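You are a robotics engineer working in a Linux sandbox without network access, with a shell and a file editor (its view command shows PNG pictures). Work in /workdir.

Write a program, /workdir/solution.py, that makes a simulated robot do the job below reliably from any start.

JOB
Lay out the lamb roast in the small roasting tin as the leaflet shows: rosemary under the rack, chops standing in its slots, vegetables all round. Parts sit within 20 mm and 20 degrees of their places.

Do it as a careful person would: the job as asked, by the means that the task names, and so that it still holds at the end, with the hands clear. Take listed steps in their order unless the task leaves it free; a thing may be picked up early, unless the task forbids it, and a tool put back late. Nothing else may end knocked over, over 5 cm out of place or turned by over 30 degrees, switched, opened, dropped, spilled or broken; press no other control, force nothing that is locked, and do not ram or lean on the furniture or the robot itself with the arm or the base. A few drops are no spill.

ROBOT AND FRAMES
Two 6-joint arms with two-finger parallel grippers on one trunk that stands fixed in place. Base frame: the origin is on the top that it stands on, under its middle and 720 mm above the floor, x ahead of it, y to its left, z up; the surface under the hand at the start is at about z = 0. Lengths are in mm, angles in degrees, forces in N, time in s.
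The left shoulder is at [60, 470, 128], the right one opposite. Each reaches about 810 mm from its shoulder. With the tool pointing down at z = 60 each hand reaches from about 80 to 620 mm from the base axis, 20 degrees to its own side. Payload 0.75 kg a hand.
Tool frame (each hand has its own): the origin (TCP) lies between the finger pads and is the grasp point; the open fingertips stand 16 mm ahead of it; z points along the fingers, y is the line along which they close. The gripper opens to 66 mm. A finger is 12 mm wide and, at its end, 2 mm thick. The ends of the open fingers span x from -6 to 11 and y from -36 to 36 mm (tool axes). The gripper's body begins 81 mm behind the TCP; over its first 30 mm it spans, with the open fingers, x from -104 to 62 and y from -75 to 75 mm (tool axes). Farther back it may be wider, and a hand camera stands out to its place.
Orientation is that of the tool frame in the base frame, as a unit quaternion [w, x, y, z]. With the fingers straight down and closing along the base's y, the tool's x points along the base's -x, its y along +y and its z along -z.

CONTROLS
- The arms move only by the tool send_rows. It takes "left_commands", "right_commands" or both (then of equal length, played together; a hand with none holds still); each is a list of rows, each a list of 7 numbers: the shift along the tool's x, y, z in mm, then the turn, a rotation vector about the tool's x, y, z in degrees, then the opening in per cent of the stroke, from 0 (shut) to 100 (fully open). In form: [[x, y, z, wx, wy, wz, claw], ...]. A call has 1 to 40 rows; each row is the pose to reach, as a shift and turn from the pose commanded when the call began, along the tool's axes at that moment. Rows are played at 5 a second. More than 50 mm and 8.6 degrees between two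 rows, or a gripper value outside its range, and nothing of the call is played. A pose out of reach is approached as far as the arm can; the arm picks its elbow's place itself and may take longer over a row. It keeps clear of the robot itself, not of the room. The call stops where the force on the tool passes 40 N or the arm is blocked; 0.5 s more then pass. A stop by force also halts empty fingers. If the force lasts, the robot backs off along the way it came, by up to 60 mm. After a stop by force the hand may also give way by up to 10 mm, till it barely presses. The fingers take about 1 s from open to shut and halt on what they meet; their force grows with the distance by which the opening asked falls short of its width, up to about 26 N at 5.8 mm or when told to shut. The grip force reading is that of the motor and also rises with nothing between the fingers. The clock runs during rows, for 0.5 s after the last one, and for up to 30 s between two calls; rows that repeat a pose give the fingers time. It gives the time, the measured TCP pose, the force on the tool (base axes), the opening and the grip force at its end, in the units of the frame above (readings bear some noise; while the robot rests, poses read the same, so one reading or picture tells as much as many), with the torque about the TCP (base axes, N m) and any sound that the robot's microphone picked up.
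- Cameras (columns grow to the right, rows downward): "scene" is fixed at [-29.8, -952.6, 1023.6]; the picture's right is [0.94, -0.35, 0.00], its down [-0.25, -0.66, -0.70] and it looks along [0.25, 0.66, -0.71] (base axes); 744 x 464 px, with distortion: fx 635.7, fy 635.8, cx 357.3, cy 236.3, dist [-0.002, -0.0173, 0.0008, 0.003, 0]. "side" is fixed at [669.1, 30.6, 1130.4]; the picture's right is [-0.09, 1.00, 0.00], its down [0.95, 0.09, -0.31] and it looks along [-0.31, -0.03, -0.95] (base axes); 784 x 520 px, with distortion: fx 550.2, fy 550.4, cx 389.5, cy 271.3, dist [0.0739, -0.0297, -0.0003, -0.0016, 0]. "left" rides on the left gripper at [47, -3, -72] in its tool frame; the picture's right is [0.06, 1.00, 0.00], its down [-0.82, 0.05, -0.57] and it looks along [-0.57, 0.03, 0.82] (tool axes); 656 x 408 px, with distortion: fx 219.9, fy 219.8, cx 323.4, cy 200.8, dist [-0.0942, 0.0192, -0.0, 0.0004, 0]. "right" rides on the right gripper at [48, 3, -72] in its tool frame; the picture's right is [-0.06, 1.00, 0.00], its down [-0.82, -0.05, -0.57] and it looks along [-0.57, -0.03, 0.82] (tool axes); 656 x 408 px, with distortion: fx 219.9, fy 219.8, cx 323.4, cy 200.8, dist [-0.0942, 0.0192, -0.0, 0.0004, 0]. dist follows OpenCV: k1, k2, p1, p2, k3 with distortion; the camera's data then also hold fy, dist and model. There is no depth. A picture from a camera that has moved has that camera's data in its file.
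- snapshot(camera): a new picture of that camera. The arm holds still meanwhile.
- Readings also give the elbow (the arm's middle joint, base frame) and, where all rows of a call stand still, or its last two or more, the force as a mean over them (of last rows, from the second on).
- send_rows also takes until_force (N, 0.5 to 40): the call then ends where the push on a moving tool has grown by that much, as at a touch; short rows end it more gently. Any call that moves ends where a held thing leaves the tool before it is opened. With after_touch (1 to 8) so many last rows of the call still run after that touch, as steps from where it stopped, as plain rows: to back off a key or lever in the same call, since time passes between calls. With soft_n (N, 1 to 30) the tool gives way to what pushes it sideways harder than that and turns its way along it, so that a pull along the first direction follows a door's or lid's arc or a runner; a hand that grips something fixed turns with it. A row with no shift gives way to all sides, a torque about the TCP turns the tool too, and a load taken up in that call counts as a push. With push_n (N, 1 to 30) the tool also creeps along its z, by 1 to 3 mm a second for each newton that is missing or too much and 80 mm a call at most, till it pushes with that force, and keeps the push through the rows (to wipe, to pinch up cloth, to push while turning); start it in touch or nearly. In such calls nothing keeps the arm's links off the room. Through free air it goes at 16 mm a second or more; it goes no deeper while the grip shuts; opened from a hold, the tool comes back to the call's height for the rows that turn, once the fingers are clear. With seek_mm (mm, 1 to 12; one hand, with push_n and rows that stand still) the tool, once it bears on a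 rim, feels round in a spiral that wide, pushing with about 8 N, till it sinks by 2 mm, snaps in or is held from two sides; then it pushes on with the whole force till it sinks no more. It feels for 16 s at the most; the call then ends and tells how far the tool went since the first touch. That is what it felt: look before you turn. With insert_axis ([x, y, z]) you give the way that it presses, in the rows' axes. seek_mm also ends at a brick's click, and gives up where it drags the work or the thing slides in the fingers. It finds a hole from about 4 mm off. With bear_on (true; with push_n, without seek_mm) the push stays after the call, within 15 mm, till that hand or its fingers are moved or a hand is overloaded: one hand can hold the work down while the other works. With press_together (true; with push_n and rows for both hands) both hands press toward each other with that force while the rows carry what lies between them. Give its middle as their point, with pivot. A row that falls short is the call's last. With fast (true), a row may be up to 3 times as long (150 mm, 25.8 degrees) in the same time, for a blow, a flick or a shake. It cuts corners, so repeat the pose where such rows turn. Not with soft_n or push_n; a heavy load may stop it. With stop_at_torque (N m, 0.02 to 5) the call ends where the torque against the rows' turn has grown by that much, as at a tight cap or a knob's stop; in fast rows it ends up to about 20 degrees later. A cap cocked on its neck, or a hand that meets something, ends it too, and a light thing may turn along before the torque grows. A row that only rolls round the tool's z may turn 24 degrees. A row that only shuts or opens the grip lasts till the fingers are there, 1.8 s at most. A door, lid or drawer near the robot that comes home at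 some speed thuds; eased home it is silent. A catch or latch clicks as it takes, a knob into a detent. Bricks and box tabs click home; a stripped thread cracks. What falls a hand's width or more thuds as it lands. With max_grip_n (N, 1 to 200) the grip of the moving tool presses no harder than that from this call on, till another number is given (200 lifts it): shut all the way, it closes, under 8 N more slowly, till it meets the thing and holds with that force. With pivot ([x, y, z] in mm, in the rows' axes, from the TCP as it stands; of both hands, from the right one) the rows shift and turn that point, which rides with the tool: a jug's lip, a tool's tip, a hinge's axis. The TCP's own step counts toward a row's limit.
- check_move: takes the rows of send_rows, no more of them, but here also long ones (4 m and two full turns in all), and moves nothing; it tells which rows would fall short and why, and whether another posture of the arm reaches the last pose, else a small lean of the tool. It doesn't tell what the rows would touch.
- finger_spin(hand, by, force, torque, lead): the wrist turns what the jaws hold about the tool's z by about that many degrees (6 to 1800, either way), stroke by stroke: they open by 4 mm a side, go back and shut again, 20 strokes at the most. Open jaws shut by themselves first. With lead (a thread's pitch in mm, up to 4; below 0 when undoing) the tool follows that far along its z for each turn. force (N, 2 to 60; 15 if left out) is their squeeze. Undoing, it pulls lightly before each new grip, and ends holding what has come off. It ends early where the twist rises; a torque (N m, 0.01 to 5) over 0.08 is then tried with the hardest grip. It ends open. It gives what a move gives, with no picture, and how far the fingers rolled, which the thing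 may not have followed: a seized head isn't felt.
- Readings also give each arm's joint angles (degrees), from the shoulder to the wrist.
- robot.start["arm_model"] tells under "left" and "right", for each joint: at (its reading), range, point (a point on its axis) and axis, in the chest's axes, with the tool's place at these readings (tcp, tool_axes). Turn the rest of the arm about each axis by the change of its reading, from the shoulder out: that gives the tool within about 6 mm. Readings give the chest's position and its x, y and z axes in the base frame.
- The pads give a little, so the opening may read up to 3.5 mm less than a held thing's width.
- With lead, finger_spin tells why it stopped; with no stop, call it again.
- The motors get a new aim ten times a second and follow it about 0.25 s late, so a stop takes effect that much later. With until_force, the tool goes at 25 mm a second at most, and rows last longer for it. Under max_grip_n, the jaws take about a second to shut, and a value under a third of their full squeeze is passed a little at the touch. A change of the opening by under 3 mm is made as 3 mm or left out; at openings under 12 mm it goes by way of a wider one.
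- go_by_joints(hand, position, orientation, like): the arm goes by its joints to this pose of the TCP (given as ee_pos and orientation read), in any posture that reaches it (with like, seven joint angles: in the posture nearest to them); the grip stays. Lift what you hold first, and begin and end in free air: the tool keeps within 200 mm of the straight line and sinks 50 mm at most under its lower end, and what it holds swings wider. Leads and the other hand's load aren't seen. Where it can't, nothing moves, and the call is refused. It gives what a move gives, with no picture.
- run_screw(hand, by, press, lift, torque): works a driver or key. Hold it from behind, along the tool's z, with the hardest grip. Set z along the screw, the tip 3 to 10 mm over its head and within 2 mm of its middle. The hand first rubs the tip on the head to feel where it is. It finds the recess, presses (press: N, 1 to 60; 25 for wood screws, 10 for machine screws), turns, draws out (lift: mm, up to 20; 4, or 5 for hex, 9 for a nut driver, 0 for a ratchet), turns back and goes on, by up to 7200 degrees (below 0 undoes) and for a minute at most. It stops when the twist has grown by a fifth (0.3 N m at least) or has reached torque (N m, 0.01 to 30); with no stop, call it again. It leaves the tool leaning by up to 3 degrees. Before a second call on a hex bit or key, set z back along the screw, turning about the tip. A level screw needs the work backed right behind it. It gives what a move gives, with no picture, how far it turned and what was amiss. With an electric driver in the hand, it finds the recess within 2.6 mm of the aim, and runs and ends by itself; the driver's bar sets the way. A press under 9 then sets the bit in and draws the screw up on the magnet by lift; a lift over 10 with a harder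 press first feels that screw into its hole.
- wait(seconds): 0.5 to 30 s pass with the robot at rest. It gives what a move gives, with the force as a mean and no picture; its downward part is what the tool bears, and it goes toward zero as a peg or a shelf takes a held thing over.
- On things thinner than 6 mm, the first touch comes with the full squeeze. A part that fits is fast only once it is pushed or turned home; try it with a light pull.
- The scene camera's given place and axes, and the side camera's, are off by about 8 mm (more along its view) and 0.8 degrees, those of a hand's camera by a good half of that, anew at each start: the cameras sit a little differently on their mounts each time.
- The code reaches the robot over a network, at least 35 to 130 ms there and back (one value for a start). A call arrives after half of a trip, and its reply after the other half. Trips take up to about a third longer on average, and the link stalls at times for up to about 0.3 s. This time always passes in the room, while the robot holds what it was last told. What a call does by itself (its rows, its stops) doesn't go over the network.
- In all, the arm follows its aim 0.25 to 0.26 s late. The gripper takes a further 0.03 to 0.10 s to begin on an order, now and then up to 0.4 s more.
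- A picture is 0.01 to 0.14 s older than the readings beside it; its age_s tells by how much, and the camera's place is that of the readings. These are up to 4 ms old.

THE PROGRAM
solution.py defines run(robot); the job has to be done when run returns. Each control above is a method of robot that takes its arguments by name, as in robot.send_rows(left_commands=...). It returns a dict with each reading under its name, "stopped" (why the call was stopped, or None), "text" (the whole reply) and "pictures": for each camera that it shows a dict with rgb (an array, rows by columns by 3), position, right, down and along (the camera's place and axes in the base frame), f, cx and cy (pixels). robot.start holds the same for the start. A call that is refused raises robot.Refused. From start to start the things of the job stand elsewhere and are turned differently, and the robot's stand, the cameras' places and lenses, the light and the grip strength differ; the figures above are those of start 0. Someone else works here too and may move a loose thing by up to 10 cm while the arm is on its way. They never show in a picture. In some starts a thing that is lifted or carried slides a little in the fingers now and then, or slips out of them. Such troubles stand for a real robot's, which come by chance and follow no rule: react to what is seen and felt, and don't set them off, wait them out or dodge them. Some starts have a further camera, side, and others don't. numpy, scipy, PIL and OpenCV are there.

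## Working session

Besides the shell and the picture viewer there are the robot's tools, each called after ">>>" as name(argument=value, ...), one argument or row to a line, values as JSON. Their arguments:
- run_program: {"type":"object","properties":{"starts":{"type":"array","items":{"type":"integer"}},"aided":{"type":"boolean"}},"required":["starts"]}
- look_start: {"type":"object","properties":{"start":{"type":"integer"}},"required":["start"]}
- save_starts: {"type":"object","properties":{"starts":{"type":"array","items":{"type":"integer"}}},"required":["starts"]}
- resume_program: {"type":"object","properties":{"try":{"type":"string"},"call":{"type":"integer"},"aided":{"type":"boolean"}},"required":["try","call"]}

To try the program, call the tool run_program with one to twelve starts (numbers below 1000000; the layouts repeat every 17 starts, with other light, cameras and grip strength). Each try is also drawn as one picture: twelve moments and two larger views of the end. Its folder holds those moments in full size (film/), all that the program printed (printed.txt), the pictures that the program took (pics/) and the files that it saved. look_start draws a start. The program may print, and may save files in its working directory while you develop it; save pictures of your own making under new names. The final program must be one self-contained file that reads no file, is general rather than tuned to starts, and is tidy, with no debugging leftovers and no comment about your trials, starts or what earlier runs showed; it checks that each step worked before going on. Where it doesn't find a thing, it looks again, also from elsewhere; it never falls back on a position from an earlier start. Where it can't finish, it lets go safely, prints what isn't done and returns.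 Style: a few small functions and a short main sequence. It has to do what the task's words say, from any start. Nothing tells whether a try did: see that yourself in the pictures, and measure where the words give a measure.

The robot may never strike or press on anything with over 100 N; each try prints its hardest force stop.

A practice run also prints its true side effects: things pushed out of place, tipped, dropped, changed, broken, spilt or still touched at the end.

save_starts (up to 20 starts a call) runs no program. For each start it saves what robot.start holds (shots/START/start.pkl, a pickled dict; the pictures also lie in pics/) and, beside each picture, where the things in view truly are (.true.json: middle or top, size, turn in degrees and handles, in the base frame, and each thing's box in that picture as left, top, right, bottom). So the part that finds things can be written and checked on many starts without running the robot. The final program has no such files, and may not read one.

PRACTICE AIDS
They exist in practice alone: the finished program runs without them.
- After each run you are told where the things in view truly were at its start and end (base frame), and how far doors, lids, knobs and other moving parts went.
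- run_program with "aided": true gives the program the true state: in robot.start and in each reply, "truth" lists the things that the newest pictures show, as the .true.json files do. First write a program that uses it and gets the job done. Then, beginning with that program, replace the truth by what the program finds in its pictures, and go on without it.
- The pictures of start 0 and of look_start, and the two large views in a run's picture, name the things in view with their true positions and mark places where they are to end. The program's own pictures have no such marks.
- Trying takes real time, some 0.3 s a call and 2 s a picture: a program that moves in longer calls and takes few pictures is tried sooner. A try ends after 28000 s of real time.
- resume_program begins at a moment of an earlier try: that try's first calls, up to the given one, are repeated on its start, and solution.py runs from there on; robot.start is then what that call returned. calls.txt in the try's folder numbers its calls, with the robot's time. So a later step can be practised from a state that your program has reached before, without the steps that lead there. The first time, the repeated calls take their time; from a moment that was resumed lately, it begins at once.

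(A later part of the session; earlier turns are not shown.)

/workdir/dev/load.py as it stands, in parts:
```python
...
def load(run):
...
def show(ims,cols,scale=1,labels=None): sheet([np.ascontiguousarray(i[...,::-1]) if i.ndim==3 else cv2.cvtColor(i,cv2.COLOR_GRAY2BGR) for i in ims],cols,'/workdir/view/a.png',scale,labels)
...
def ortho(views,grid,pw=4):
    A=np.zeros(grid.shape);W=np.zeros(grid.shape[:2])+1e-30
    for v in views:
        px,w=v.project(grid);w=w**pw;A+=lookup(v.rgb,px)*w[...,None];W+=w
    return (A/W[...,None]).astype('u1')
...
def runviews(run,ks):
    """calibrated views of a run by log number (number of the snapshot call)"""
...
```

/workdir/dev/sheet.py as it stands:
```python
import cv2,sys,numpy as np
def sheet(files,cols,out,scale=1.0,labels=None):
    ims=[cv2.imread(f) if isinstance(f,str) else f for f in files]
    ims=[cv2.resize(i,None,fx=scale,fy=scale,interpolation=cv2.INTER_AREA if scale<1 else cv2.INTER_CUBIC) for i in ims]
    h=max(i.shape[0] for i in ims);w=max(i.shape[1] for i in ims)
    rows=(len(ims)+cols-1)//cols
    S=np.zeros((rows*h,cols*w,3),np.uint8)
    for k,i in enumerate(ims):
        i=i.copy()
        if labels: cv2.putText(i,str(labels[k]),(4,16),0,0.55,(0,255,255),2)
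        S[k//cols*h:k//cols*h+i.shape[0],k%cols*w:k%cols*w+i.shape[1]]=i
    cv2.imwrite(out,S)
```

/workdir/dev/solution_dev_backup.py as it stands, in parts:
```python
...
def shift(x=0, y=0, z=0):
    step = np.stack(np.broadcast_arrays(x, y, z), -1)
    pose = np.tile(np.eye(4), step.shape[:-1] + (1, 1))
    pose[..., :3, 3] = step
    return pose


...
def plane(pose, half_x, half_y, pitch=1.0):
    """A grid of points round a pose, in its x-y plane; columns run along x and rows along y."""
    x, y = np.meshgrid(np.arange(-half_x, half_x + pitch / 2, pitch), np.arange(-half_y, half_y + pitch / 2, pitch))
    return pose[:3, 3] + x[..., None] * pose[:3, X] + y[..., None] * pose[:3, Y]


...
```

```bash
cd /workdir/dev; cat src/70_*; cat debug.py
```

```text
# ---------------------------------------------------------------- keeping track of the table

SURVEY = np.array([[54, 28, 46, 9, 100, 128], [31, 37, 29, 5, 116, 77], [55, 7, 76, 6, 111, -74],
                   [68, -18, 114, -42, 64, -80], [50, 9, 81, -38, 102, -110], [19, -23, 114, -27, 66, -150],
                   [-15, 17, 63, 5, 95, 138], [-34, 15, 67, 10, 83, 152], [-44, -30, 113, 3, 85, 93],
                   [-22, -21, 108, 2, 112, -18], [14, 22, 47, 0, 105, 0]])
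FLOOR = shift(z=2.5)
LAYOUT = ([(SPRIG, FLOOR @ shift(0, y)) for y in (-14, 16)] + [(RACK, FLOOR)]
          + [(STANDING_CHOP, shift(x, 0, 24.5)) for x in (62, 31, 0, -31, -62)]
          + [(POTATO, FLOOR @ shift(x, y)) for x in (-122, 122) for y in (-80, 80)]
          + [(TOMATO, FLOOR @ shift(x, y)) for x in (-61, 61) for y in (-80, 80)]
          + [(PEPPER, FLOOR @ shift(0, y) @ turn(Z, 45)) for y in (-80, 80)]
          + [(ONION, FLOOR @ shift(x, 0)) for x in (-122, 122)])


def survey(arms):
    """Picture the whole table with both hand cameras, calibrate the arms by it and return the views."""
    views = []
    arms[1].swing(PARK)
    for arm in arms:
        for joints in SURVEY:
            arm.swing(joints)
            views.append(arm.look())
        arm.swing(PARK)
    flaws = calibrate(views)
    for arm in arms:
        own = [view for view in views if view.side == arm.side]
        arm.flaws, arm.gains = flaws[arm.side], white_balance(own)
        for view in own:
            view.rgb = (view.rgb * arm.gains).astype(np.uint8)
    return views


def nearest_turn(kind, pose, other):
    """Of the poses that look the same, the one that is turned most like another."""
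    return max(pose @ kind.turns, key=lambda turned: turned[:3, X] @ other[:3, X])


def lies_over(part, base):
    local, size = apply(np.linalg.inv(base.pose), part.middle[None])[0], base.kind.body.max(0)
    return part is not base and np.all(np.abs(local[:2]) < size[:2])


class Table:
    """Where the parts are, and how to get about among them."""

    def __init__(self, arms, views):
        self.arms, self.stations, self.parts, self.shunned = arms, views, find_parts(views, [], []), []
        tin = self.one(TIN)
        tin.pose = min(tin.pose @ TIN.turns, key=lambda pose: min(
            length((pose @ shift(0, -80))[:3, 3] - shoulder) for shoulder in SHOULDER.values()))
        self.bare = bare_ground(views, tin)
        self.seen = np.concatenate([self.bare, plane(tin.pose, 160, 120, 8).reshape(-1, 3)]
                                   + [part.points for part in self.parts])

    def all(self, kind):
        return [part for part in self.parts if part.kind.name == kind.name]

    def one(self, kind):
        return self.all(kind)[0]

    def room(self, without=None):
        return Room([part for part in self.parts if part is not without], self.seen, self.shunned)

    def goal(self, kind, place):
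        tin = self.one(TIN).pose
        if kind is STANDING_CHOP and self.all(RACK):
            return nearest_turn(RACK, self.one(RACK).pose, tin) @ place
        return tin @ place

    def sits(self, part, kind, place):
        if part.kind is not kind:
            return False
        goal = self.goal(kind, place)
        step = step_between(goal, nearest_turn(kind, part.pose, goal))
        return length(step[:3]) < 12 and length(step[3:]) < 13

    def open_places(self):
        return [(kind, place) for kind, place in LAYOUT if not any(self.sits(part, kind, place) for part in self.parts)]

    def loose(self, kind):
        return [part for part in self.all(kind) if not any(self.sits(part, *entry) for entry in LAYOUT)]

    def travel(self, arm, joints, held=None):
        """Bring an arm to joint angles, clear of everything; the other arm makes way first."""
        for other in self.arms:
            if other is not arm and np.abs(other.joints - PARK).max() > 8:
                other.swing(*plan_route(other, self.room(), PARK, hand(STROKE)))
        spheres = hand(max(arm.gap, arm.opening))
        if held:
            load = apply(np.linalg.inv(arm.pose), held.points[::max(1, len(held.points) // 40)])
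            spheres = np.r_[spheres, np.c_[load, np.zeros(len(load))]]
        arm.swing(*plan_route(arm, self.room(held), joints, spheres))

    def look_at(self, arm, grasp):
        """A view of the spot where the hand is to grasp, from as far to the side as there is room for."""
        room = self.room()
        for side in 90, -90, 50, -50:
            vantage = shift(z=60) @ grasp @ shift(0, side, -70)
            joints = arm.joints_for(vantage)
            if np.all((joints > LOWEST) & (joints < HIGHEST)) and room.clearance(vantage, hand(STROKE)) > 20:
                break
        else:
            joints = lifted(arm, grasp, LOOKOUT)
        self.travel(arm, joints)
        return arm.look()

    def refit(self, part, views, share, held=None):
        """The part as new views show it near its known pose; None where they show less than a share of that spot."""
        screens = [other.points for other in self.parts if other is not part and (
            other is held or other.kind is STANDING_CHOP is not part.kind)]
        views = [view.without(screens) for view in views]
        if np.any([view.project(part.points[None])[1] > 0.1 for view in views], 0).mean() < share:
            return None
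        found = fit(part.kind, part.pose, views, (3, 3, 1.2, 0, 0, part.kind.play))
        log("  see", part.kind.name, "%.2f" % found.belief, step_between(part.pose, found.pose)[[0, 1, 2, 5]], "at", found.pose[:3, 3])
        return found

    def confirm(self, part, views, held=None):
        found = self.refit(part, views, 0.1 if part.kind is TIN else 0.2, held)
        if found and found.belief < part.kind.least * (0.5 if part.kind is TIN else 0.7):
            raise Setback(f"the {part.kind.name} is not where it was", shift(*part.middle))
        if found and part.kind is not TIN:
            part.pose = found.pose

    def look_round(self, spot=None):
        """Look at a spot from several sides, or at the whole table, and bring the knowledge up to date."""
        stations, views = self.stations, []
        if spot is not None:
            around = plane(shift(*spot[:2], 20), 100, 100, 50)
            stations = sorted(stations, key=lambda view: -view.project(around)[1].clip(0, 1).mean())[:5]
        for arm in sorted(self.arms, key=lambda arm: -np.abs(arm.joints - PARK).max()):
            for station in self.stations:
                if station.side == arm.side and station in stations:
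                    self.travel(arm, station.joints + np.random.uniform(-1, 1, 6) * [4, 0, 0, 4, 0, 10])
                    views.append(arm.look())
        self.update(views)

    def update(self, views):
        for part in sorted(self.parts, key=lambda part: part.kind is not TIN):
            if part.kind is SPRIG and any(lies_over(part, rack) for rack in self.all(RACK)):
                continue
            found = self.refit(part, views, 0.5 if part.kind in (TIN, RACK) else 0.9)
            if found and found.belief > part.kind.least * 0.75:
                part.pose = found.pose
            elif found and part.kind is TIN:
                self.follow_tin(part, views)
            elif found:
                self.parts.remove(part)
        self.parts = find_parts(views, self.parts, [pose[:3, 3] for pose in self.shunned[::-1][:3]])
        self.seen = np.concatenate([self.seen] + [part.points for part in self.parts])
        log("  known", " ".join(part.kind.name[:2] for part in self.parts))

    def follow_tin(self, tin, views):
        """Find the tin where it has been pushed to; what is in it has gone along."""
        found = max((locate(TIN, pose, views) for pose in seeds(TIN, views, tin.middle, 330, 330, 3)),
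                    key=lambda part: part.belief, default=tin)
        if found.belief > TIN.least * 0.75:
            push = nearest_turn(TIN, found.pose, tin.pose) @ np.linalg.inv(tin.pose)
            for part in [part for part in self.parts if lies_over(part, tin)] + [tin]:
                part.pose = push @ part.pose


# ---------------------------------------------------------------- moving the parts

LOOKOUT, HOVER = 120, 65        # heights over a grasp from which the hand camera looks


def descend(arm, pose, overshoot):
    """Come down to a pose in small steps, as far as a touch. Returns the miss, in which a sideways one counts double."""
    for height in 53, 44, 36, 26, 16, 8, 2, -2, -6:
        if height >= -overshoot and arm.feel(lifted(arm, pose, height)):
            break
    log("  down", arm.reading[arm.side + "_force"][Z], (arm.pose - pose)[:3, 3], step_between(pose, arm.pose)[3:])
    return length((arm.pose - pose)[:3, 3] * [2, 2, 1])


def rise(arm, height):
    arm.swing(*(lifted(arm, arm.pose, share * height) for share in (0.3, 0.6, 1)), stride=20)


def take(table, move):
    """Pick a part up and return the tool's pose in the part's frame."""
    arm, part = move.arm, move.part
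    views = [table.look_at(arm, part.pose @ move.take)]
    table.confirm(part, views)
    table.travel(arm, lifted(arm, part.pose @ move.take, HOVER))
    table.confirm(part, views + [arm.look()])
    arm.opening, aim = part.kind.opening, part.pose @ move.take
    if descend(arm, aim, 2 if part.kind is SPRIG or part.kind.upright else 0) > 13:
        raise Setback(f"the fingers did not get round the {part.kind.name}", aim)
    arm.grip(0, part.kind.force)
    for _ in range(4):
        if arm.gap > part.kind.width:
            log("  ease", arm.gap)
            arm.send([step_between(arm.pose, above(arm.pose, 3))] * 6)
    log("  gap", arm.gap, arm.reading[arm.side + "_grasp_force"])
    if not arm.holds or arm.gap > part.kind.width:
        raise Setback(f"the fingers did not close on the {part.kind.name}", aim)
    part.pose = shift(*step_between(aim, arm.pose)[Y] * aim[:3, Y]) @ part.pose
    return np.linalg.inv(part.pose) @ arm.pose


def put(table, move, grasp, target):
    """Carry the held part to a target and let go of it there. In the tin it goes by what the camera sees below."""
    arm, part = move.arm, move.part
    base = table.one(RACK if part.kind is STANDING_CHOP else TIN)
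    place = np.linalg.inv(base.pose) @ target
    rise(arm, HOVER)
    for height in LOOKOUT, HOVER:
        if not arm.holds:
            raise Setback(f"the {part.kind.name} slipped", arm.pose)
        part.pose = arm.pose @ np.linalg.inv(grasp)
        if height == LOOKOUT:
            table.travel(arm, lifted(arm, target @ grasp, height), part)
        else:
            arm.swing(lifted(arm, target @ grasp, height), stride=20)
        part.pose = arm.pose @ np.linalg.inv(grasp)
        if lies_over(Part(part.kind, target), base) and (height == LOOKOUT or base.kind is RACK):
            table.confirm(base, [arm.look()], part)
            target = base.pose @ place
    log("  gap", arm.gap)
    if descend(arm, target @ grasp, 6) > 15 or not arm.holds:
        raise Setback(f"the {part.kind.name} did not get down to its place", target @ grasp)
    arm.grip(part.kind.release)
    part.pose = target
    if part.kind.upright and target[Z, Z] > 0.9:
        part.kind = part.kind.upright


def transfer(table, move):
    """Move one part and check it. If it cannot be put where it is meant to go, it is put back."""
    arm, part = move.arm, move.part
    try:
        grasp, origin = take(table, move), part.pose
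        try:
            put(table, move, grasp, move.target @ move.put @ np.linalg.inv(move.take))
        except Setback:
            if arm.holds:
                put(table, move, grasp, origin)
            raise
    finally:
        if not arm.opening:
            table.parts.remove(part)
            arm.grip(part.kind.release)
        if arm.opening < STROKE:
            rise(arm, HOVER + 10)
            arm.opening = STROKE
    if lies_over(part, table.one(TIN)):
        views = [table.look_at(arm, part.pose @ grasp)]
        table.confirm(table.one(TIN), views)
        table.confirm(part, views)


def next_move(table, kind, place):
    parts = table.loose(kind)
    parts = [part for part in parts if part.kind is STANDING_CHOP] or parts
    return min((plan_move(table.arms, table.room(part), table.bare, part, table.goal(kind, place)) for part in parts),
               key=lambda move: move.cost)


def run(robot):
    arms = [Arm(robot, side) for side in SHOULDER]
    table = Table(arms, survey(arms))
    checked, searches, setbacks = False, 0, 0
    for _ in range(60):
        places = table.open_places()
        try:
            if places and not table.loose(places[0][0]) and searches < 2:
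                searches += 1
                table.look_round()
                continue
            places = [(kind, place) for kind, place in places if table.loose(kind)]
            if places:
                move = next_move(table, *places[0])
                log(move.part.kind.name, move.arm.side, "%.1f" % move.cost, move.part.middle, "->", move.target[:3, 3], "lean %.0f %.0f" % (lean(move.part.pose @ move.take), lean(move.target @ move.put)))
                checked = False
                transfer(table, move)
            elif checked:
                break
            else:
                table.look_round(table.one(TIN).middle)
                checked = True
        except Setback as setback:
            print(setback.args[0][:90])
            log("SETBACK", setback.args[0][:150])
            setbacks += 1
            if setbacks > 12:
                break
            table.shunned.append(setback.args[1])
            table.look_round(setback.args[1][:3, 3])
    for arm in arms:
        table.travel(arm, PARK)
    print("open:", [kind.name for kind, _ in table.open_places()])cat: debug.py: No such file or directory
```

```bash
cd /workdir/dev; cat src/debug.py; cat load.py; cat lines.py calls.py tr.py pics.py t_plan.py t_hard.py; ls ../runs
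```

```text
import pickle as _pickle, time as _time, traceback as _tb
np.set_printoptions(precision=1, suppress=True, linewidth=200)
_LINES = []
def log(*a):
    _LINES.append("%d " % len(_LOG.log) + " ".join(str(x) for x in a))
class _Log:
    def __init__(s, robot):
        s.r = robot; s.start = robot.start; s.Refused = robot.Refused; s.log = [("start", {}, s.strip(robot.start))]
    def strip(s, o):
        return {k: ({c: {a: b for a, b in p.items() if a != "rgb"} for c, p in v.items()} if k == "pictures" else v) for k, v in o.items()}
    def __getattr__(s, name):
        def call(**kw):
            o = getattr(s.r, name)(**kw); s.log.append((name, kw, s.strip(o))); return o
        return call
_run = run
_STATE = {}
_table_init = Table.__init__
def _init(self, arms, views):
    _table_init(self, arms, views); _STATE["table"] = self
    _STATE["dump"] = dict(flaws={a.side: a.flaws for a in arms}, gains={a.side: a.gains for a in arms}, bare=self.bare, first=[(p.kind.name, p.pose, p.belief) for p in self.parts], poses=[v.pose for v in views])
    log("found", " ".join("%s%.0f" % (p.kind.name[:2], 100 * p.belief) for p in self.parts))
Table.__init__ = _init
def run(robot):
    global _LOG
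    _LOG = r = _Log(robot); t = _time.process_time()
    try: _run(r)
    except Exception: print(_tb.format_exc()[-900:])
    finally:
        if _STATE: _pickle.dump(dict(_STATE["dump"], last=[(p.kind.name, p.pose, p.belief) for p in _STATE["table"].parts]), open("state.pkl", "wb"))
        _pickle.dump(r.log, open("log.pkl", "wb")); open("lines.txt", "w").write("\n".join(_LINES) + "\n"); print("calls", len(r.log), "cpu", round(_time.process_time() - t))
import pickle,sys,time,os
os.environ['OMP_NUM_THREADS']='1';os.environ['OPENBLAS_NUM_THREADS']='1'
import glob
for _f in sorted(glob.glob('/workdir/dev/src/[0-9]*.py')): exec(compile(open(_f).read(),_f,'exec'))
from sheet import sheet
np.set_printoptions(precision=2,suppress=True,linewidth=200)
def load(run):
    log=pickle.load(open(f'/workdir/runs/{run}/log.pkl','rb'));V=[];truth={};files=[f for f in sorted(glob.glob(f'/workdir/runs/{run}/pics/*.png'),key=lambda f:int(f.split('/')[-1].split('_')[0])) if '/000_' not in f]
    for k,(name,kw,o) in enumerate(log):
        if 'left_ee_pos' in o: last=o
        for t in o.get('truth',[]): truth[t['name'],tuple(t['centre'])]=t
        if name=='snapshot':
            side=kw['camera'];p=dict(o['pictures'][side],rgb=cv2.imread(files[len(V)])[...,::-1].copy())
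            V.append((side,np.delete(last.get(side+'_joint angles',[0]*7),2),p,k))
    return log,V,list(truth.values())
def show(ims,cols,scale=1,labels=None): sheet([np.ascontiguousarray(i[...,::-1]) if i.ndim==3 else cv2.cvtColor(i,cv2.COLOR_GRAY2BGR) for i in ims],cols,'/workdir/view/a.png',scale,labels)
def calibrated(st):
    log,V,truth=load(f'008_start{st}');fl,poses,P=pickle.load(open(f'/workdir/dev/cal{st}.pkl','rb'))
    views=[View(s,q,p,fl[s]) for s,q,p,k in V]
    for v,p in zip(views,poses): v.pose=p
    for side in SHOULDER:
        own=[v for v in views if v.side==side];g=white_balance(own)
        for v in own: v.rgb=(v.rgb*g).astype('u1')
    return views,truth,P
def ortho(views,grid,pw=4):
    A=np.zeros(grid.shape);W=np.zeros(grid.shape[:2])+1e-30
    for v in views:
        px,w=v.project(grid);w=w**pw;A+=lookup(v.rgb,px)*w[...,None];W+=w
    return (A/W[...,None]).astype('u1')
def crop(v,c,half=42,pitch=.4):
    c=np.array(c,float);w=c-v.pose[:3,3];w/=length(w);r=np.cross(w,[0,0,1.]);r/=length(r);P=shift(*c);P[:3,:3]=np.c_[r,np.cross(w,r),w]
    g=plane(P,half,half,pitch);px,q=v.project(g);return cv2.remap(v.rgb,px.astype('f4'),None,cv2.INTER_CUBIC),P,np.degrees(np.arccos(-w[2]))
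def best(views,c,n):
    q=np.array([v.project(np.array([[c]],float))[1][0,0] for v in views]);return [views[i] for i in np.argsort(-q)[:n] if q[i]>0]
def overlay(kind,pose,views,n=2,size=200):
    out=[];mid=apply(pose,kind.body).mean(0);r=length(kind.body-kind.body.mean(0)).max()+10
    q=[v.project(apply(pose,kind.body)[None])[1].mean() for v in views]
    for k in np.argsort(q)[::-1][:n]:
        c=Closeup(views[k],kind,mid,r);s=size/c.image.shape[0];im=cv2.resize(c.image,(size,size),interpolation=cv2.INTER_CUBIC)
        P=c.pixels(pose,kind.edges[:,0])
        for p in P: cv2.circle(im,tuple(int(round(a)) for a in ((p+.5)*s-.5)*4),3,(0,255,255),-1,shift=2)
        if kind.convex: cv2.polylines(im,[cv2.convexHull((((c.pixels(pose,kind.body)+.5)*s-.5)*4).round().astype('i4'))],True,(255,0,255),1,shift=2)
        out.append(im)
    return out
def yaw(p): return np.degrees(np.arctan2(p[1,0],p[0,0]))
def tilt(p): return np.degrees(np.arccos(np.clip(p[2,2],-1,1)))
def runviews(run,ks):
    """calibrated views of a run by log number (number of the snapshot call)"""
    log=pickle.load(open(f'/workdir/runs/{run}/log.pkl','rb'));S=pickle.load(open(f'/workdir/runs/{run}/state.pkl','rb'))
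    files=[f for f in sorted(glob.glob(f'/workdir/runs/{run}/pics/*.png'),key=lambda f:int(f.split('/')[-1].split('_')[0])) if '/000_' not in f];n=0;out={}
    for k,(name,kw,o) in enumerate(log):
        if 'left_ee_pos' in o: last=o
        if name=='snapshot':
            if ks is None or k in ks:
                side=kw['camera'];p=dict(o['pictures'][side],rgb=cv2.imread(files[n])[...,::-1].copy())
                v=View(side,np.delete(last[side+'_joint angles'],2),p,S['flaws'][side]);v.rgb=(v.rgb*S['gains'][side]).astype('u1');v.gap=last[side+'_finger_gap'];v.truth=o.get('truth',[]);v.k=k
                if v.gap<60: v.clear=CLEAR*(np.arange(len(CLEAR))<145)[:,None].astype('u1')
                out[k]=v
            n+=1
    return out,log,S
def standing_cases(run):
    """(views, pose at release) for each pick of a standing chop, the pose from the truth corrected by the tin's offset"""
    L=[l.split() for l in open(f'/workdir/runs/{run}/lines.txt')];out=[]
    for i,l in enumerate(L):
        if l[1]=='chop' and ' '.join(l).split(']')[0].split()[-1].startswith(('40.','39.','41.')): out.append([int(L[i+j][0])-1 for j in (1,2) if L[i+j][1]=='see'])
    return out
# python lines.py run first last [a] : log lines, without the look-round refits unless 'a'
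import sys,re,collections
L=open(f'/workdir/runs/{sys.argv[1]}/lines.txt').read().split('\n')[:-1];a,b=int(sys.argv[2]),int(sys.argv[3]);mode=(sys.argv[4:] or [''])[0]
known={l.split()[0] for l in L if 'known' in l}
for l in L:
    k=l.split()[0]
    if a<=int(k)<=b and (mode=='a' or not(k in known and ' see ' in l)) and not (mode=='s' and ' see ' in l): print(re.sub(r'\[ ','[',re.sub(' +',' ',l)))
# python calls.py run ranges : brief list of calls
import pickle,sys,numpy as np
log=pickle.load(open(f'/workdir/runs/{sys.argv[1]}/log.pkl','rb'))
want=[tuple(map(int,(r+'-'+r).split('-')[:2])) for r in sys.argv[2].split(',')]
for k,(n,kw,o) in enumerate(log):
    if any(a<=k<=b for a,b in want) and n=='send_rows':
        s=[x[:-9] for x in kw if x.endswith('_commands')][0];R=kw[s+'_commands']
        print(k,s[0],len(R),np.round(R[-1],0).astype(int).tolist(),{a:b for a,b in kw.items() if 'comm' not in a} or '','p',o[s+'_ee_pos'],'F',o[s+'_force'],'g',o[s+'_finger_gap'],o[s+'_grasp_force'],'t',o['clock'],(o.get('stopped') or '')[:110])
# python tr.py run first last name-filter : changes of the truth and tool poses by call
import pickle,sys
log=pickle.load(open(f'/workdir/runs/{sys.argv[1]}/log.pkl','rb'));a,b=int(sys.argv[2]),int(sys.argv[3]);old=set()
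for k,(n,kw,o) in enumerate(log):
    cur={(t['name'].split()[-1][:4],*[int(c) for c in t['centre']],int(t['yaw']),t.get('tilt')) for t in o.get('truth',[]) if any(w in t['name'] for w in sys.argv[4:])}
    new=cur-old;old|=cur
    if a<=k<=b and (new or (o.get('stopped') and 'as was asked' not in o['stopped'])):
        s=[x[:-9] for x in kw if x.endswith('_commands')]
        print(k,*((s[0][0],[round(x) for x in o[s[0]+'_ee_pos']],o[s[0]+'_finger_gap']) if s else ()),*sorted(new),(o.get('stopped') or '')[15:70].replace('hand): the force on the tool changed by as much as w',''))
# python pics.py run cols scale first last [rows]   (first,last = numbers in log.pkl)
import sys,glob,cv2,pickle
from sheet import sheet
run=sys.argv[1];cols=int(sys.argv[2]);sc=float(sys.argv[3]);log=pickle.load(open(f'/workdir/runs/{run}/log.pkl','rb'))
F=[f for f in sorted(glob.glob(f'/workdir/runs/{run}/pics/*.png'),key=lambda f:int(f.split('/')[-1].split('_')[0])) if '/000_' not in f]
K=[k for k,l in enumerate(log) if l[0]=='snapshot'];want=[tuple(map(int,(r+'-'+r).split('-')[:2])) for r in sys.argv[4].split(',')]
S=[(k,f) for k,f in zip(K,F) if any(a<=k<=b for a,b in want)]
ims=[cv2.resize(cv2.imread(f),(656,408)) for k,f in S]
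if len(sys.argv)>5: ims=[i[:int(sys.argv[5]),110:540] for i in ims]
sheet(ims,cols,'/workdir/view/a.png',sc,[str(k) for k,f in S]);print(len(S))
exec(open('load.py').read())
class A:
    def __init__(s,side): s.side=side;s.flaws=np.zeros(15)
    def joints_for(s,p): return inverse(s.side,p)
arms=[A('left'),A('right')];K={k.name:k for k in KINDS[::-1]}
PLACES=[(SPRIG,[shift(0,y+3,2.5) for y in(-15,15)]),(RACK,[shift(z=2.5)]),(STANDING_CHOP,[shift(x,0,27) for x in (62,31,0,-31,-62)]),
 (POTATO,[shift(x,y,2.5) for x in(-122,122) for y in(-80,80)]),(TOMATO,[shift(x,y,2.5) for x in(-61,61) for y in(-80,80)]),
 (PEPPER,[shift(0,y,2.5)@turn(Z,45) for y in(-80,80)]),(ONION,[shift(x,0,2.5) for x in(-122,122)])]
for st in map(int,sys.argv[1:]):
    t0=time.time();views,truth,P=calibrated(st);parts=[Part(K[n],p,b) for n,p,b in pickle.load(open(f'parts{st}.pkl','rb'))]
    tin=parts[0];tin.pose=min((tin.pose@t for t in TIN.turns),key=lambda p:min(length(apply(p,np.array([[0,-80,0.]]))[0]-s) for s in SHOULDER.values()))
    bare=bare_ground(views,tin);seen=np.concatenate([bare,plane(tin.pose,160,120,8).reshape(-1,3)]+[p.points for p in parts]);done=[];out=[]
    for kind,places in PLACES:
        for pl in places:
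            goal=tin.pose@pl;c=[p for p in parts if p.kind.name==kind.name and p not in done]
            if not c: out.append('-');continue
            part=min(c,key=lambda p:length(p.middle-goal[:3,3]));room=Room([p for p in parts if p is not part],seen,[]);s=kind.name[:2]
            for leg in range(4):
                m=plan_move(arms,room,bare,part,goal);s+=m.arm.side[0].upper()+('%.0f'%m.cost if m.cost>(4 if length((m.target-goal)[:3,3])<6 else 9) else '');part.pose=m.target;part.kind=kind if m.target[2,2]>.9 else part.kind
                if length((m.target-goal)[:3,3])<6: break
            done.append(part);out.append(s)
    print(st,' '.join(out),'%.0fs'%(time.time()-t0),flush=True)
exec(open('t_plan.py').read().split('for st in')[0])
for st,name in ((9,'chop'),(10,'chop'),(16,'pepper'),(13,'onion'),(7,'sprig'),(13,'chop')):
    parts=[Part(K[n],p,b) for n,p,b in pickle.load(open(f'parts{st}.pkl','rb'))];views,truth,P=calibrated(st);tin=parts[0]
    bare=bare_ground(views,tin);seen=np.concatenate([bare,plane(tin.pose,160,120,8).reshape(-1,3)]+[p.points for p in parts]);R=[]
    for part in [p for p in parts if p.kind.name==name]:
        room=Room([p for p in parts if p is not part and (p.kind.name!=name)],seen);k=part.kind
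        c=np.array([grasp_costs(a,room,k,part.pose[None],k.opening)[0] for a in arms]);a,g,t=np.unravel_index(c.argmin(),c.shape)
        T=part.pose@k.turns[t]@k.grasps[g];q=arms[a].joints_for(T);S=hand(k.opening)
        R.append((c.min(),f"{st} {name} {part.middle.round()} yaw {yaw(part.pose):.0f} cost {c.min():.1f} arm {a} lean {lean(T):.0f} q {q.round()} dome {(length(apply(T,S[:,:3])-[60,470*(1-2*a),20])-S[:,3]).min():.0f} tcp {T[:3,3].round()} z {T[:3,2]}"))
    print(max(R)[1])
002_start1
003_start0
004_start0
005_start2
006_start0
006_start12
006_start9
007_start9
008_start0
008_start1
008_start10
008_start11
008_start12
008_start13
008_start14
008_start15
008_start16
008_start2
008_start3
008_start4
008_start5
008_start6
008_start7
008_start8
008_start9
009_start26
009_start27
009_start28
009_start29
009_start30
009_start31
009_start32
009_start33
010_start0
011_start0
012_start0
013_start34
013_start36
013_start37
014_start0
015_start38
015_start39
015_start41
016_start42
016_start43
016_start50
```

```bash
cd /workdir/dev; python lines.py 016_start50 0 1200 s | head -150; cat ../runs/016_start50/printed.txt | head -30
```

```text
50 found ti63 ch42 ch51 ch49 ch50 ch50 pe66 pe65 on76 on73 to78 to76 to75 to76 po66 po66 po60 po61 sp29 sp29 ra26
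50 sprig left 2.0 [359.8 273.4 16. ] -> [285.6 -12.1 1.9] lean 0 0
61 down 12.3 [-0.1 0.1 3.1] [0. -0.1 0.1]
62 gap 22.7 2.6
66 gap 22.1
75 down 15.1 [0.9 0.6 -2.4] [-0. -0.2 0. ]
79 sprig left 2.3 [515.3 92. 7.9] -> [315.5 -15. 1.9] lean 0 0
91 down 1.4 [1.3 -1.6 1.1] [0.7 0.2 0. ]
92 gap 19.9 9.1
96 gap 19.9
104 down 11.4 [1.4 -0.7 1.2] [-0.4 -0.3 0. ]
108 rack left 0.0 [588.2 357.2 30.3] -> [299.5 -13.5 1.9] lean 0 0
119 down 2.4 [1. 0.7 2.9] [-0.2 0. -0.1]
120 gap 34.7 17.5
124 gap 34.7
133 down 14.3 [0.9 -0.8 -0.5] [0.2 -0.1 -0.5]
137 chop left 6.8 [418.9 389. 20.8] -> [200. -230. 0.] lean 40 53
149 down 8.1 [0.2 0.3 -0. ] [0.3 -0.1 -0. ]
150 gap 9.5 18.9
153 gap 9.5
162 down 8.8 [0.8 -2.2 2.5] [-0. -1.2 0.1]
164 chop right 0.0 [195.4 -230.7 40.2] -> [292.8 -73.7 26.4] lean 0 0
176 down 3.2 [1. 0.7 1.7] [0.1 0.1 -0.1]
177 gap 9.0 18.1
182 gap 9.0
191 down 9.7 [1. 0.8 -2.2] [-0.2 -0.1 0.3]
195 chop left 7.1 [332.2 399.1 21.6] -> [230. -230. 0.] lean 40 53
208 down 16.0 [1.2 0.8 1.1] [0.4 0.3 -0.4]
209 gap 9.5 19.2
212 gap 9.2
221 down 5.1 [-1.6 -2.4 1.8] [-0.2 -1. 0.6]
223 chop right 0.3 [225.4 -230.6 40.2] -> [295. -44. 26.3] lean 10 10
235 down 2.9 [0.6 0.1 1.5] [0.1 -0.2 0.3]
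236 gap 8.7 20.9
241 gap 8.7
249 down 7.4 [-0.1 0.8 -0.4] [0. 0.1 0.1]
253 chop left 7.2 [220.3 292.6 22.6] -> [500. 280. 0.] lean 30 62
266 down 11.5 [-0.8 -0.1 -0.3] [-0.2 -0.1 0.2]
267 gap 9.8 17.8
270 gap 9.5
278 down 8.0 [1.6 -0.5 2.8] [-0.3 -0.5 0.1]
280 chop left 0.2 [495.4 279.3 40.2] -> [298. -12.7 24.6] lean 0 0
291 down 3.8 [0.1 -0.5 2.4] [0.1 0. -0. ]
292 gap 9.0 18.4
297 gap 9.0
306 down 10.5 [-4.6 -2.4 2.3] [1.1 -0.4 0.5]
310 chop left 7.1 [289.8 286.2 21. ] -> [480. 320. 0.] lean 30 62
322 down 8.4 [0. -0.9 -0.5] [-0.2 0. -0.1]
323 gap 9.8 18.1
326 gap 9.5
332 down 9.5 [5.7 0.1 14. ] [-0.1 -1. 0.2]
335 gap 9.5
343 down 8.3 [-1.2 0.4 0.1] [-0.1 0.3 -0.1]
345 SETBACK the chop did not get down to its place
355 known ti ch ch ch ch pe pe on on to to to to po po po po sp sp ra ch
355 chop left 6.9 [270. 409.8 22.9] -> [470. 210. 0.] lean 40 53
366 down 20.6 [3.2 0.5 5.5] [0.8 -0.3 1.9]
367 gap 9.5 18.0
370 gap 9.5
377 down 12.3 [4.9 -0.9 11.6] [-1. -1.3 0. ]
380 gap 9.5
388 down 15.9 [3.5 0.5 1.3] [0.7 -0.1 0.9]
390 SETBACK the chop did not get down to its place
400 known ti ch ch ch ch pe pe on on to to to to po po po po sp sp ra ch
400 chop left 6.8 [275.7 411.7 22.2] -> [140. 240. 0.] lean 40 53
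411 down 24.9 [3.3 1.1 6.7] [0.7 -0.2 -0.2]
412 gap 9.5 18.0
415 gap 9.2
423 down 17.9 [-2. -2.3 2.6] [0.4 -0.8 0.6]
425 chop left 0.1 [136.8 243.3 40.2] -> [301.2 18.7 23.7] lean 0 0
436 down 3.7 [0.6 0.1 2.8] [0.1 -0.2 0.3]
437 gap 9.0 18.4
442 gap 9.0
451 down 8.6 [0.7 -0.4 -2.9] [0.2 -0. -0.2]
455 chop left 7.2 [310.2 290.4 22.1] -> [160. 230. 0.] lean 30 62
467 down 8.8 [-0.5 0.7 -0.6] [0.1 -0. 0.1]
468 gap 9.5 18.0
471 gap 9.5
479 down 15.9 [0.1 -1.3 2.6] [-0.4 -0.6 0.2]
481 chop left 0.2 [159.5 234.6 40.2] -> [303.7 49.4 25.1] lean 0 0
492 down 3.9 [-0.2 -0.8 2.3] [-0.1 -0.1 0.2]
493 gap 9.0 18.4
498 gap 9.0
506 down 7.3 [-0.8 -1.5 0.5] [0.2 -0.2 0. ]
510 potato right 0.5 [386.9 -261.3 22.7] -> [231.7 114.8 1.8] lean 10 10
522 down 3.1 [-0.2 -0.6 2.6] [0.1 -0.1 -0.2]
523 gap 44.0 6.5
527 gap 44.0
536 down 10.2 [-0.1 2.4 1.9] [0.6 -0.8 0.1]
540 potato right 0.7 [476.2 -315.1 22. ] -> [390.9 99.5 1.8] lean 20 20
551 down 2.2 [0.3 -1.3 2.1] [-0.3 -0.3 0.3]
552 gap 44.5 6.2
556 gap 44.5
565 down 8.3 [0.8 2.1 3.1] [0. -0.8 0. ]
569 potato right 0.3 [418.8 -532.3 9.3] -> [208.3 -128. 1.8] lean 5 5
580 down 2.3 [-0.5 -0.4 1.8] [-0.1 -0.1 0.2]
581 gap 45.1 7.9
587 gap 45.1
595 down 10.1 [1.3 -1. -0.9] [-0.3 -0. 0.1]
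597 SETBACK the tin is not where it was
608 known ti ch ch ch ch pe pe on on to to to to po po po po sp sp ra ch
608 potato right 0.3 [419.5 -532.3 12. ] -> [208.3 -126.7 1.2] lean 5 5
620 down 3.2 [0.4 -0.2 0.8] [0. 0.1 -0.1]
621 gap 44.8 7.6
627 gap 44.8
635 down 9.6 [0. -1.6 -0.5] [0.1 0.3 0.1]
637 SETBACK the tin is not where it was
648 known ti ch ch ch ch pe pe on on to to to to po po po po sp sp ra ch
648 potato right 0.3 [416.6 -531.8 11.5] -> [208.1 -126.7 1. ] lean 5 5
660 down 3.5 [0.3 -1.1 1.6] [-0.1 -0.2 0.3]
661 gap 44.2 7.5
667 gap 44.0
674 down 7.6 [0.1 -1. 3.6] [-0.5 0.3 -0.2]
676 SETBACK the tin is not where it was
687 known ti ch ch ch ch pe pe on on to to to to po po po po sp sp ra ch
687 potato right 0.3 [417.3 -534. 11.6] -> [208.4 -127.1 1.1] lean 5 5
699 down 3.0 [0.2 -0.2 2. ] [-0. -0.2 -0. ]
700 gap 45.1 6.7
704 gap 45.1
711 down 10.9 [0.2 0. 5.1] [-0.1 0.2 -0.1]
715 potato right 0.2 [236.8 -397.5 22.4] -> [367.6 -142.6 1.1] lean 10 10
726 down 4.2 [0.1 0.2 1.9] [0.1 -0.2 0.2]
727 gap 45.1 7.8
731 gap 45.1
738 down 7.8 [-0.5 0.2 3.1] [-0.1 0.1 -0.1]
742 tomato right 0.1 [310.7 -293.4 26.4] -> [226.2 55.1 1.1] lean 5 5
753 down 3.2 [0.7 0.7 2.8] [0.1 -0.1 -0.1]
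754 gap 44.8 8.0
758 gap 44.2
767 down 9.8 [0.4 -0.2 -6. ] [0.2 0.3 0.1]
771 tomato right 0.2 [493. -106. 13.] -> [385.4 39.5 1.1] lean 10 10
782 down 1.5 [-0.8 -0.4 1.9] [-0.1 -0. -0.1]
783 gap 44.8 10.1
787 gap 43.7
796 down 8.4 [1.2 0.9 -1.5] [-0.1 -0.4 0.1]
800 tomato right 0.1 [306.2 -438.8 24.4] -> [214.3 -66.4 1.1] lean 5 5
811 down 3.7 [0.9 0.8 2.4] [-0.1 0.1 -0. ]
812 gap 44.8 9.1
816 gap 44.5
824 down 7.2 [-0.2 1.7 1.5] [0.5 -0.2 0. ]
828 tomato right 0.2 [133.8 -315.6 14.6] -> [373.5 -81.9 1.1] lean 5 5
839 down 2.0 [0.2 0.3 2.3] [-0.1 -0.2 -0.1]
840 gap 44.2 6.3
844 gap 44.2
852 down 8.8 [-0.1 0.8 0.8] [0.1 -0. 0.2]
856 pepper right 1.3 [285.8 -549.1 7.8] -> [223.4 -9.5 1.1] lean 10 10
867 down 3.7 [0.3 -0.3 2.4] [-0.2 -0.2 0.4]
868 gap 49.3 3.6
872 gap 49.3
880 down 8.0 [1.4 1.2 -0.1] [0.3 -0.2 -0.1]
the chop did not get down to its place
the chop did not get down to its place
the tin is not where it was
the tin is not where it was
the tin is not where it was
open: []
calls 1036 cpu 162
```

```bash
cd /workdir/dev; python calls.py 016_start50 270-279,324-333,368-378; python tr.py 016_start50 260 400 chop tray tin | head -40
```

```text
270 l 3 [15, -4, 5, 1, 0, 0, 0]  p [510.6, 284.2, 154.9] F [3.1, -0.2, 1.2] g 9.5 19.6 t 454.6 
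271 l 2 [10, 0, 4, 0, 0, 0, 0]  p [505.9, 284.9, 144.2] F [3.2, 0.7, 1.4] g 9.5 19.6 t 455.5 
272 l 2 [6, 1, 3, 0, 0, 0, 0]  p [503.9, 285.2, 137.5] F [2.5, -0.5, 2.2] g 9.5 19.2 t 456.5 
273 l 2 [8, 0, 5, 0, 0, 0, 0]  p [502.9, 285.1, 129.5] F [0.3, -0.4, 1.9] g 9.5 19.8 t 457.4 
274 l 2 [9, -1, 6, 0, 0, 0, 0]  p [498.5, 284.6, 121.0] F [1.7, 1.3, 2.3] g 9.5 19.3 t 458.4 
275 l 2 [8, 1, 5, 0, 0, 0, 0]  p [495.7, 284.1, 112.0] F [0.7, 1.0, 1.8] g 9.5 19.4 t 459.3 
276 l 2 [4, 0, 3, 0, 0, 0, 0]  p [495.4, 284.0, 108.7] F [2.6, 0.9, 3.5] g 9.5 19.5 t 460.3 
277 l 2 [6, -1, 3, 0, 0, 0, 0]  p [495.6, 283.4, 108.5] F [2.1, 1.5, 8.0] g 9.5 19.1 t 461.2 
278 l 1 [0, 0, 0, 0, 0, 0, 45] {'max_grip_n': 200} p [495.5, 283.5, 108.5] F [-1.1, -0.3, -0.7] g 30.5 0.0 t 462.7 
279 l 8 [-63, -1, -35, 0, 0, 0, 45]  p [512.6, 283.1, 152.4] F [0.3, -0.6, -5.0] g 30.5 0.1 t 464.8 
324 l 20 [129, 229, -83, 17, -92, -18, 0]  p [510.5, 336.8, 210.2] F [11.0, 1.8, -0.6] g 9.5 18.9 t 528.0 
325 l 5 [44, -3, 25, -1, 1, 0, 0]  p [492.9, 329.3, 165.1] F [9.6, 1.6, -2.4] g 9.5 18.3 t 529.6 
326 l 3 [10, 0, 6, 0, 0, 0, 0]  p [488.7, 327.3, 155.1] F [8.1, 1.2, -2.3] g 9.5 18.4 t 530.7 
327 l 2 [9, 1, 5, 0, 0, 0, 0]  p [487.3, 325.9, 152.0] F [3.3, -0.3, 0.0] g 9.5 18.3 t 531.7 
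328 l 3 [13, 1, 6, 0, 0, -1, 0]  p [482.4, 325.5, 141.4] F [1.1, 1.3, 3.1] g 9.5 18.2 t 532.9 
329 l 3 [11, 2, 7, 0, 0, 0, 0]  p [480.5, 323.2, 129.6] F [0.7, 1.3, 3.0] g 9.5 18.7 t 534.0 
330 l 2 [9, 1, 4, 0, 0, 0, 0]  p [478.6, 322.8, 120.8] F [1.5, 1.5, 3.6] g 9.5 18.1 t 535.0 
331 l 2 [8, 0, 3, 0, 0, 0, 0]  p [479.1, 322.0, 119.9] F [3.9, 0.9, 9.5] g 9.5 18.3 t 535.9 
332 l 6 [-54, -1, -29, 0, 0, 0, 0]  p [493.3, 327.8, 155.2] F [-0.4, -0.7, -4.6] g 9.5 18.4 t 537.7 
333 l 20 [65, -207, 66, -19, 89, 20, 0]  p [297.2, 221.1, 146.0] F [5.8, -7.6, -1.5] g 9.5 17.8 t 542.3 
368 l 28 [320, -143, 102, -11, -42, -171, 0]  p [501.8, 217.0, 210.0] F [-11.4, 1.9, -3.0] g 9.5 19.0 t 611.9 
369 l 5 [36, -3, 34, 1, -1, 1, 0]  p [487.0, 215.9, 155.4] F [13.1, -2.9, -1.2] g 9.5 19.1 t 613.5 
370 l 2 [3, -6, 3, -1, 0, 1, 0]  p [479.6, 216.7, 154.5] F [12.7, -2.3, -1.4] g 9.5 19.0 t 614.4 
371 l 2 [8, 1, 7, 0, 0, 0, 0]  p [478.0, 216.8, 146.8] F [11.1, -1.7, -1.2] g 9.5 19.4 t 615.4 
372 l 2 [7, 0, 6, 0, 0, 0, 0]  p [474.4, 215.6, 137.5] F [10.7, -2.1, -0.6] g 9.5 19.5 t 616.3 
373 l 2 [9, 1, 5, 0, 0, 0, 0]  p [470.1, 215.8, 127.9] F [10.4, -2.6, -1.3] g 9.5 19.4 t 617.3 
374 l 2 [8, 2, 4, 0, 0, 0, 0]  p [470.4, 217.6, 123.7] F [8.5, -1.0, -1.0] g 9.5 19.3 t 618.2 
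375 l 3 [10, 1, 8, 0, 0, -1, 0]  p [468.7, 218.7, 117.9] F [5.4, -0.5, 3.1] g 9.5 19.3 t 619.4 
376 l 3 [9, 0, 8, 1, 0, 0, 0]  p [469.5, 217.5, 116.9] F [6.7, 0.5, 12.3] g 9.5 20.1 t 620.5 
377 l 6 [-50, 0, -38, 0, 0, 0, 0]  p [481.7, 214.6, 161.7] F [-8.7, 1.6, -1.9] g 9.5 19.1 t 622.3 
378 l 27 [211, -215, -131, -13, -46, -173, 0]  p [283.7, 472.7, 150.6] F [5.2, 3.5, -0.9] g 9.5 19.1 t 628.3 
266 l [221, 229, 26] 9.8 ('chop', 240, 278, 23, 165, 90) ('chop', 267, 428, 23, -19, 90) ('chop', 324, 269, 23, 157, 90) 
267 l [222, 236, 81] 9.5 ('chop', 241, 285, 78, 130, 91) 
268 l [527, 293, 215] 9.5 ('chop', 537, 287, 166, -83, 3) 
269 l [518, 284, 166] 9.5 ('chop', 529, 279, 117, -82, 4) 
270 l [511, 284, 155] 9.5 ('chop', 521, 279, 106, -83, 4) 
271 l [506, 285, 144] 9.5 ('chop', 516, 280, 95, -83, 3) 
272 l [504, 285, 138] 9.5 ('chop', 515, 280, 89, -83, 4) 
273 l [503, 285, 130] 9.5 ('chop', 513, 280, 81, -82, 4) 
274 l [498, 285, 121] 9.5 ('chop', 508, 279, 72, -83, 4) 
275 l [496, 284, 112] 9.5 ('chop', 506, 279, 63, -83, 4) 
276 l [495, 284, 109] 9.5 ('chop', 505, 279, 60, -82, 3) 
277 l [496, 283, 108] 9.5 ('chop', 505, 278, 60, -82, 3) 
278 l [496, 284, 108] 30.5 ('chop', 508, 278, 59, -82, 0) 
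291 l [498, 276, 102] 9.0 ('chop', 508, 279, 59, -82, 0) 
292 l [496, 277, 149] 9.0 ('chop', 504, 279, 103, -84, 6) 
293 l [282, -9, 258] 9.0 ('chop', 295, -10, 210, -97, 3) 
295 l [290, -17, 178] 9.0 ('chop', 300, -15, 131, -97, 5) 
297 l [289, -14, 180] 9.0 ('chop', 300, -13, 133, -97, 4) 
298 l [288, -13, 171] 9.0 ('chop', 299, -12, 124, -97, 4) 
299 l [289, -13, 167] 9.0 ('chop', 299, -12, 120, -97, 4) 
300 l [289, -14, 153] 9.0 ('chop', 300, -13, 106, -97, 4) 
301 l [288, -15, 142] 9.0 ('chop', 299, -14, 95, -97, 4) 
302 l [288, -14, 134] 9.0 ('chop', 299, -13, 86, -97, 4) 
303 l [288, -15, 131] 9.0 ('chop', 299, -13, 84, -97, 4) 
304 l [288, -15, 130] 9.0 ('chop', 299, -14, 83, -96, 3) 
305 l [284, -16, 129] 9.0 ('chop', 297, -15, 82, -95, 1) 
306 l [284, -16, 128] 17.9 ('chop', 296, -14, 82, -95, 0) 
322 l [292, 222, 26] 9.8 ('chop', 270, 427, 23, -18, 90) ('chop', 314, 271, 23, 163, 90) 
323 l [292, 229, 78] 9.5 ('chop', 313, 277, 75, 160, 90) 
324 l [510, 337, 210] 9.5 ('chop', 521, 332, 160, -71, 3) 
325 l [493, 329, 165] 9.5 ('chop', 503, 325, 115, -71, 3) 
326 l [489, 327, 155] 9.5 ('chop', 499, 324, 106, -71, 3) 
327 l [487, 326, 152] 9.5 ('chop', 499, 322, 103, -71, 4) 
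328 l [482, 326, 141] 9.5 ('chop', 493, 321, 92, -71, 3) 
329 l [480, 323, 130] 9.5 ('chop', 491, 319, 81, -71, 3) 
330 l [479, 323, 121] 9.5 ('chop', 489, 319, 72, -71, 3) 
331 l [479, 322, 120] 9.5 ('chop', 489, 318, 72, -70, 3) 
332 l [493, 328, 155] 9.5 ('chop', 502, 325, 106, -71, 1) 
333 l [297, 221, 146] 9.5 ('chop', 319, 268, 143, 24, 90) 
334 l [292, 225, 99] 9.5 ('chop', 314, 272, 96, -58, 90) 
```

```bash
cd /workdir/dev; cat > t_bare.py <<'E'
exec(open('load.py').read())
out=[]
for run in sys.argv[1:]:
    V,log,S=runviews(run,range(0,51));V=[V[k] for k in sorted(V)][:22]
    for v,p in zip(V,S['poses']): v.pose=p
    g=plane(shift(330),330,750,2);im=ortho(V,g)
    for p in S['bare']: cv2.circle(im,(int(p[0]/2),int((p[1]+750)/2)),1,(255,0,0),-1)
    out.append(np.ascontiguousarray(im.transpose(1,0,2)[::-1,::-1]))
show(out,2,1)
E
python t_bare.py 016_start50 016_start42 016_start43 015_start38; python - <<'E'
import pickle
log=pickle.load(open('/workdir/runs/016_start50/log.pkl','rb'))
for t in log[0][2]['truth']: print(t)
E
```

```text
{'name': 'small roasting tin', 'centre': [303.0, -14.0, 23.0], 'size': [340.0, 260.0, 45.0], 'yaw': 84.0, 'tilt': 0, 'foot_top_z': [0.0, 45.0]}
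{'name': 'long rosemary sprig', 'centre': [515.0, 85.0, 5.0], 'size': [107.0, 24.0, 9.0], 'yaw': 69.0, 'tilt': 0, 'foot_top_z': [0.0, 9.0]}
{'name': 'long rosemary sprig', 'centre': [363.0, 266.0, 17.0], 'size': [107.0, 24.0, 9.0], 'yaw': 85.0, 'tilt': 0, 'foot_top_z': [12.0, 21.0]}
{'name': 'wire chop rack', 'centre': [592.0, 355.0, 29.0], 'size': [159.0, 80.0, 58.0], 'yaw': -15.0, 'tilt': 0, 'foot_top_z': [0.0, 58.0]}
{'name': 'lamb chop', 'centre': [243.0, 424.0, 23.0], 'size': [22.0, 58.0, 118.0], 'yaw': -19.0, 'tilt': 90, 'foot_top_z': [12.0, 34.0]}
{'name': 'lamb chop', 'centre': [333.0, 416.0, 23.0], 'size': [22.0, 58.0, 118.0], 'yaw': -21.0, 'tilt': 90, 'foot_top_z': [12.0, 34.0]}
{'name': 'lamb chop', 'centre': [418.0, 405.0, 23.0], 'size': [22.0, 58.0, 118.0], 'yaw': -18.0, 'tilt': 90, 'foot_top_z': [12.0, 34.0]}
{'name': 'lamb chop', 'centre': [226.0, 274.0, 23.0], 'size': [22.0, 58.0, 118.0], 'yaw': 161.0, 'tilt': 90, 'foot_top_z': [12.0, 34.0]}
{'name': 'lamb chop', 'centre': [302.0, 265.0, 23.0], 'size': [22.0, 58.0, 118.0], 'yaw': 158.0, 'tilt': 90, 'foot_top_z': [12.0, 34.0]}
{'name': 'potato round', 'centre': [239.0, -398.0, 24.0], 'size': [46.0, 46.0, 24.0], 'yaw': -175.0, 'tilt': 0, 'foot_top_z': [12.0, 36.0]}
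{'name': 'potato round', 'centre': [389.0, -262.0, 24.0], 'size': [46.0, 46.0, 24.0], 'yaw': -84.0, 'tilt': 0, 'foot_top_z': [12.0, 36.0]}
{'name': 'potato round', 'centre': [420.0, -533.0, 12.0], 'size': [46.0, 46.0, 24.0], 'yaw': -135.0, 'tilt': 0, 'foot_top_z': [0.0, 24.0]}
{'name': 'potato round', 'centre': [478.0, -316.0, 24.0], 'size': [46.0, 46.0, 24.0], 'yaw': -139.0, 'tilt': 0, 'foot_top_z': [12.0, 36.0]}
{'name': 'tomato half', 'centre': [135.0, -317.0, 14.0], 'size': [48.0, 48.0, 28.0], 'yaw': -171.0, 'tilt': 0, 'foot_top_z': [0.0, 28.0]}
{'name': 'tomato half', 'centre': [313.0, -296.0, 26.0], 'size': [48.0, 48.0, 28.0], 'yaw': -106.0, 'tilt': 0, 'foot_top_z': [12.0, 40.0]}
{'name': 'tomato half', 'centre': [496.0, -107.0, 14.0], 'size': [48.0, 48.0, 28.0], 'yaw': -177.0, 'tilt': 0, 'foot_top_z': [0.0, 28.0]}
```

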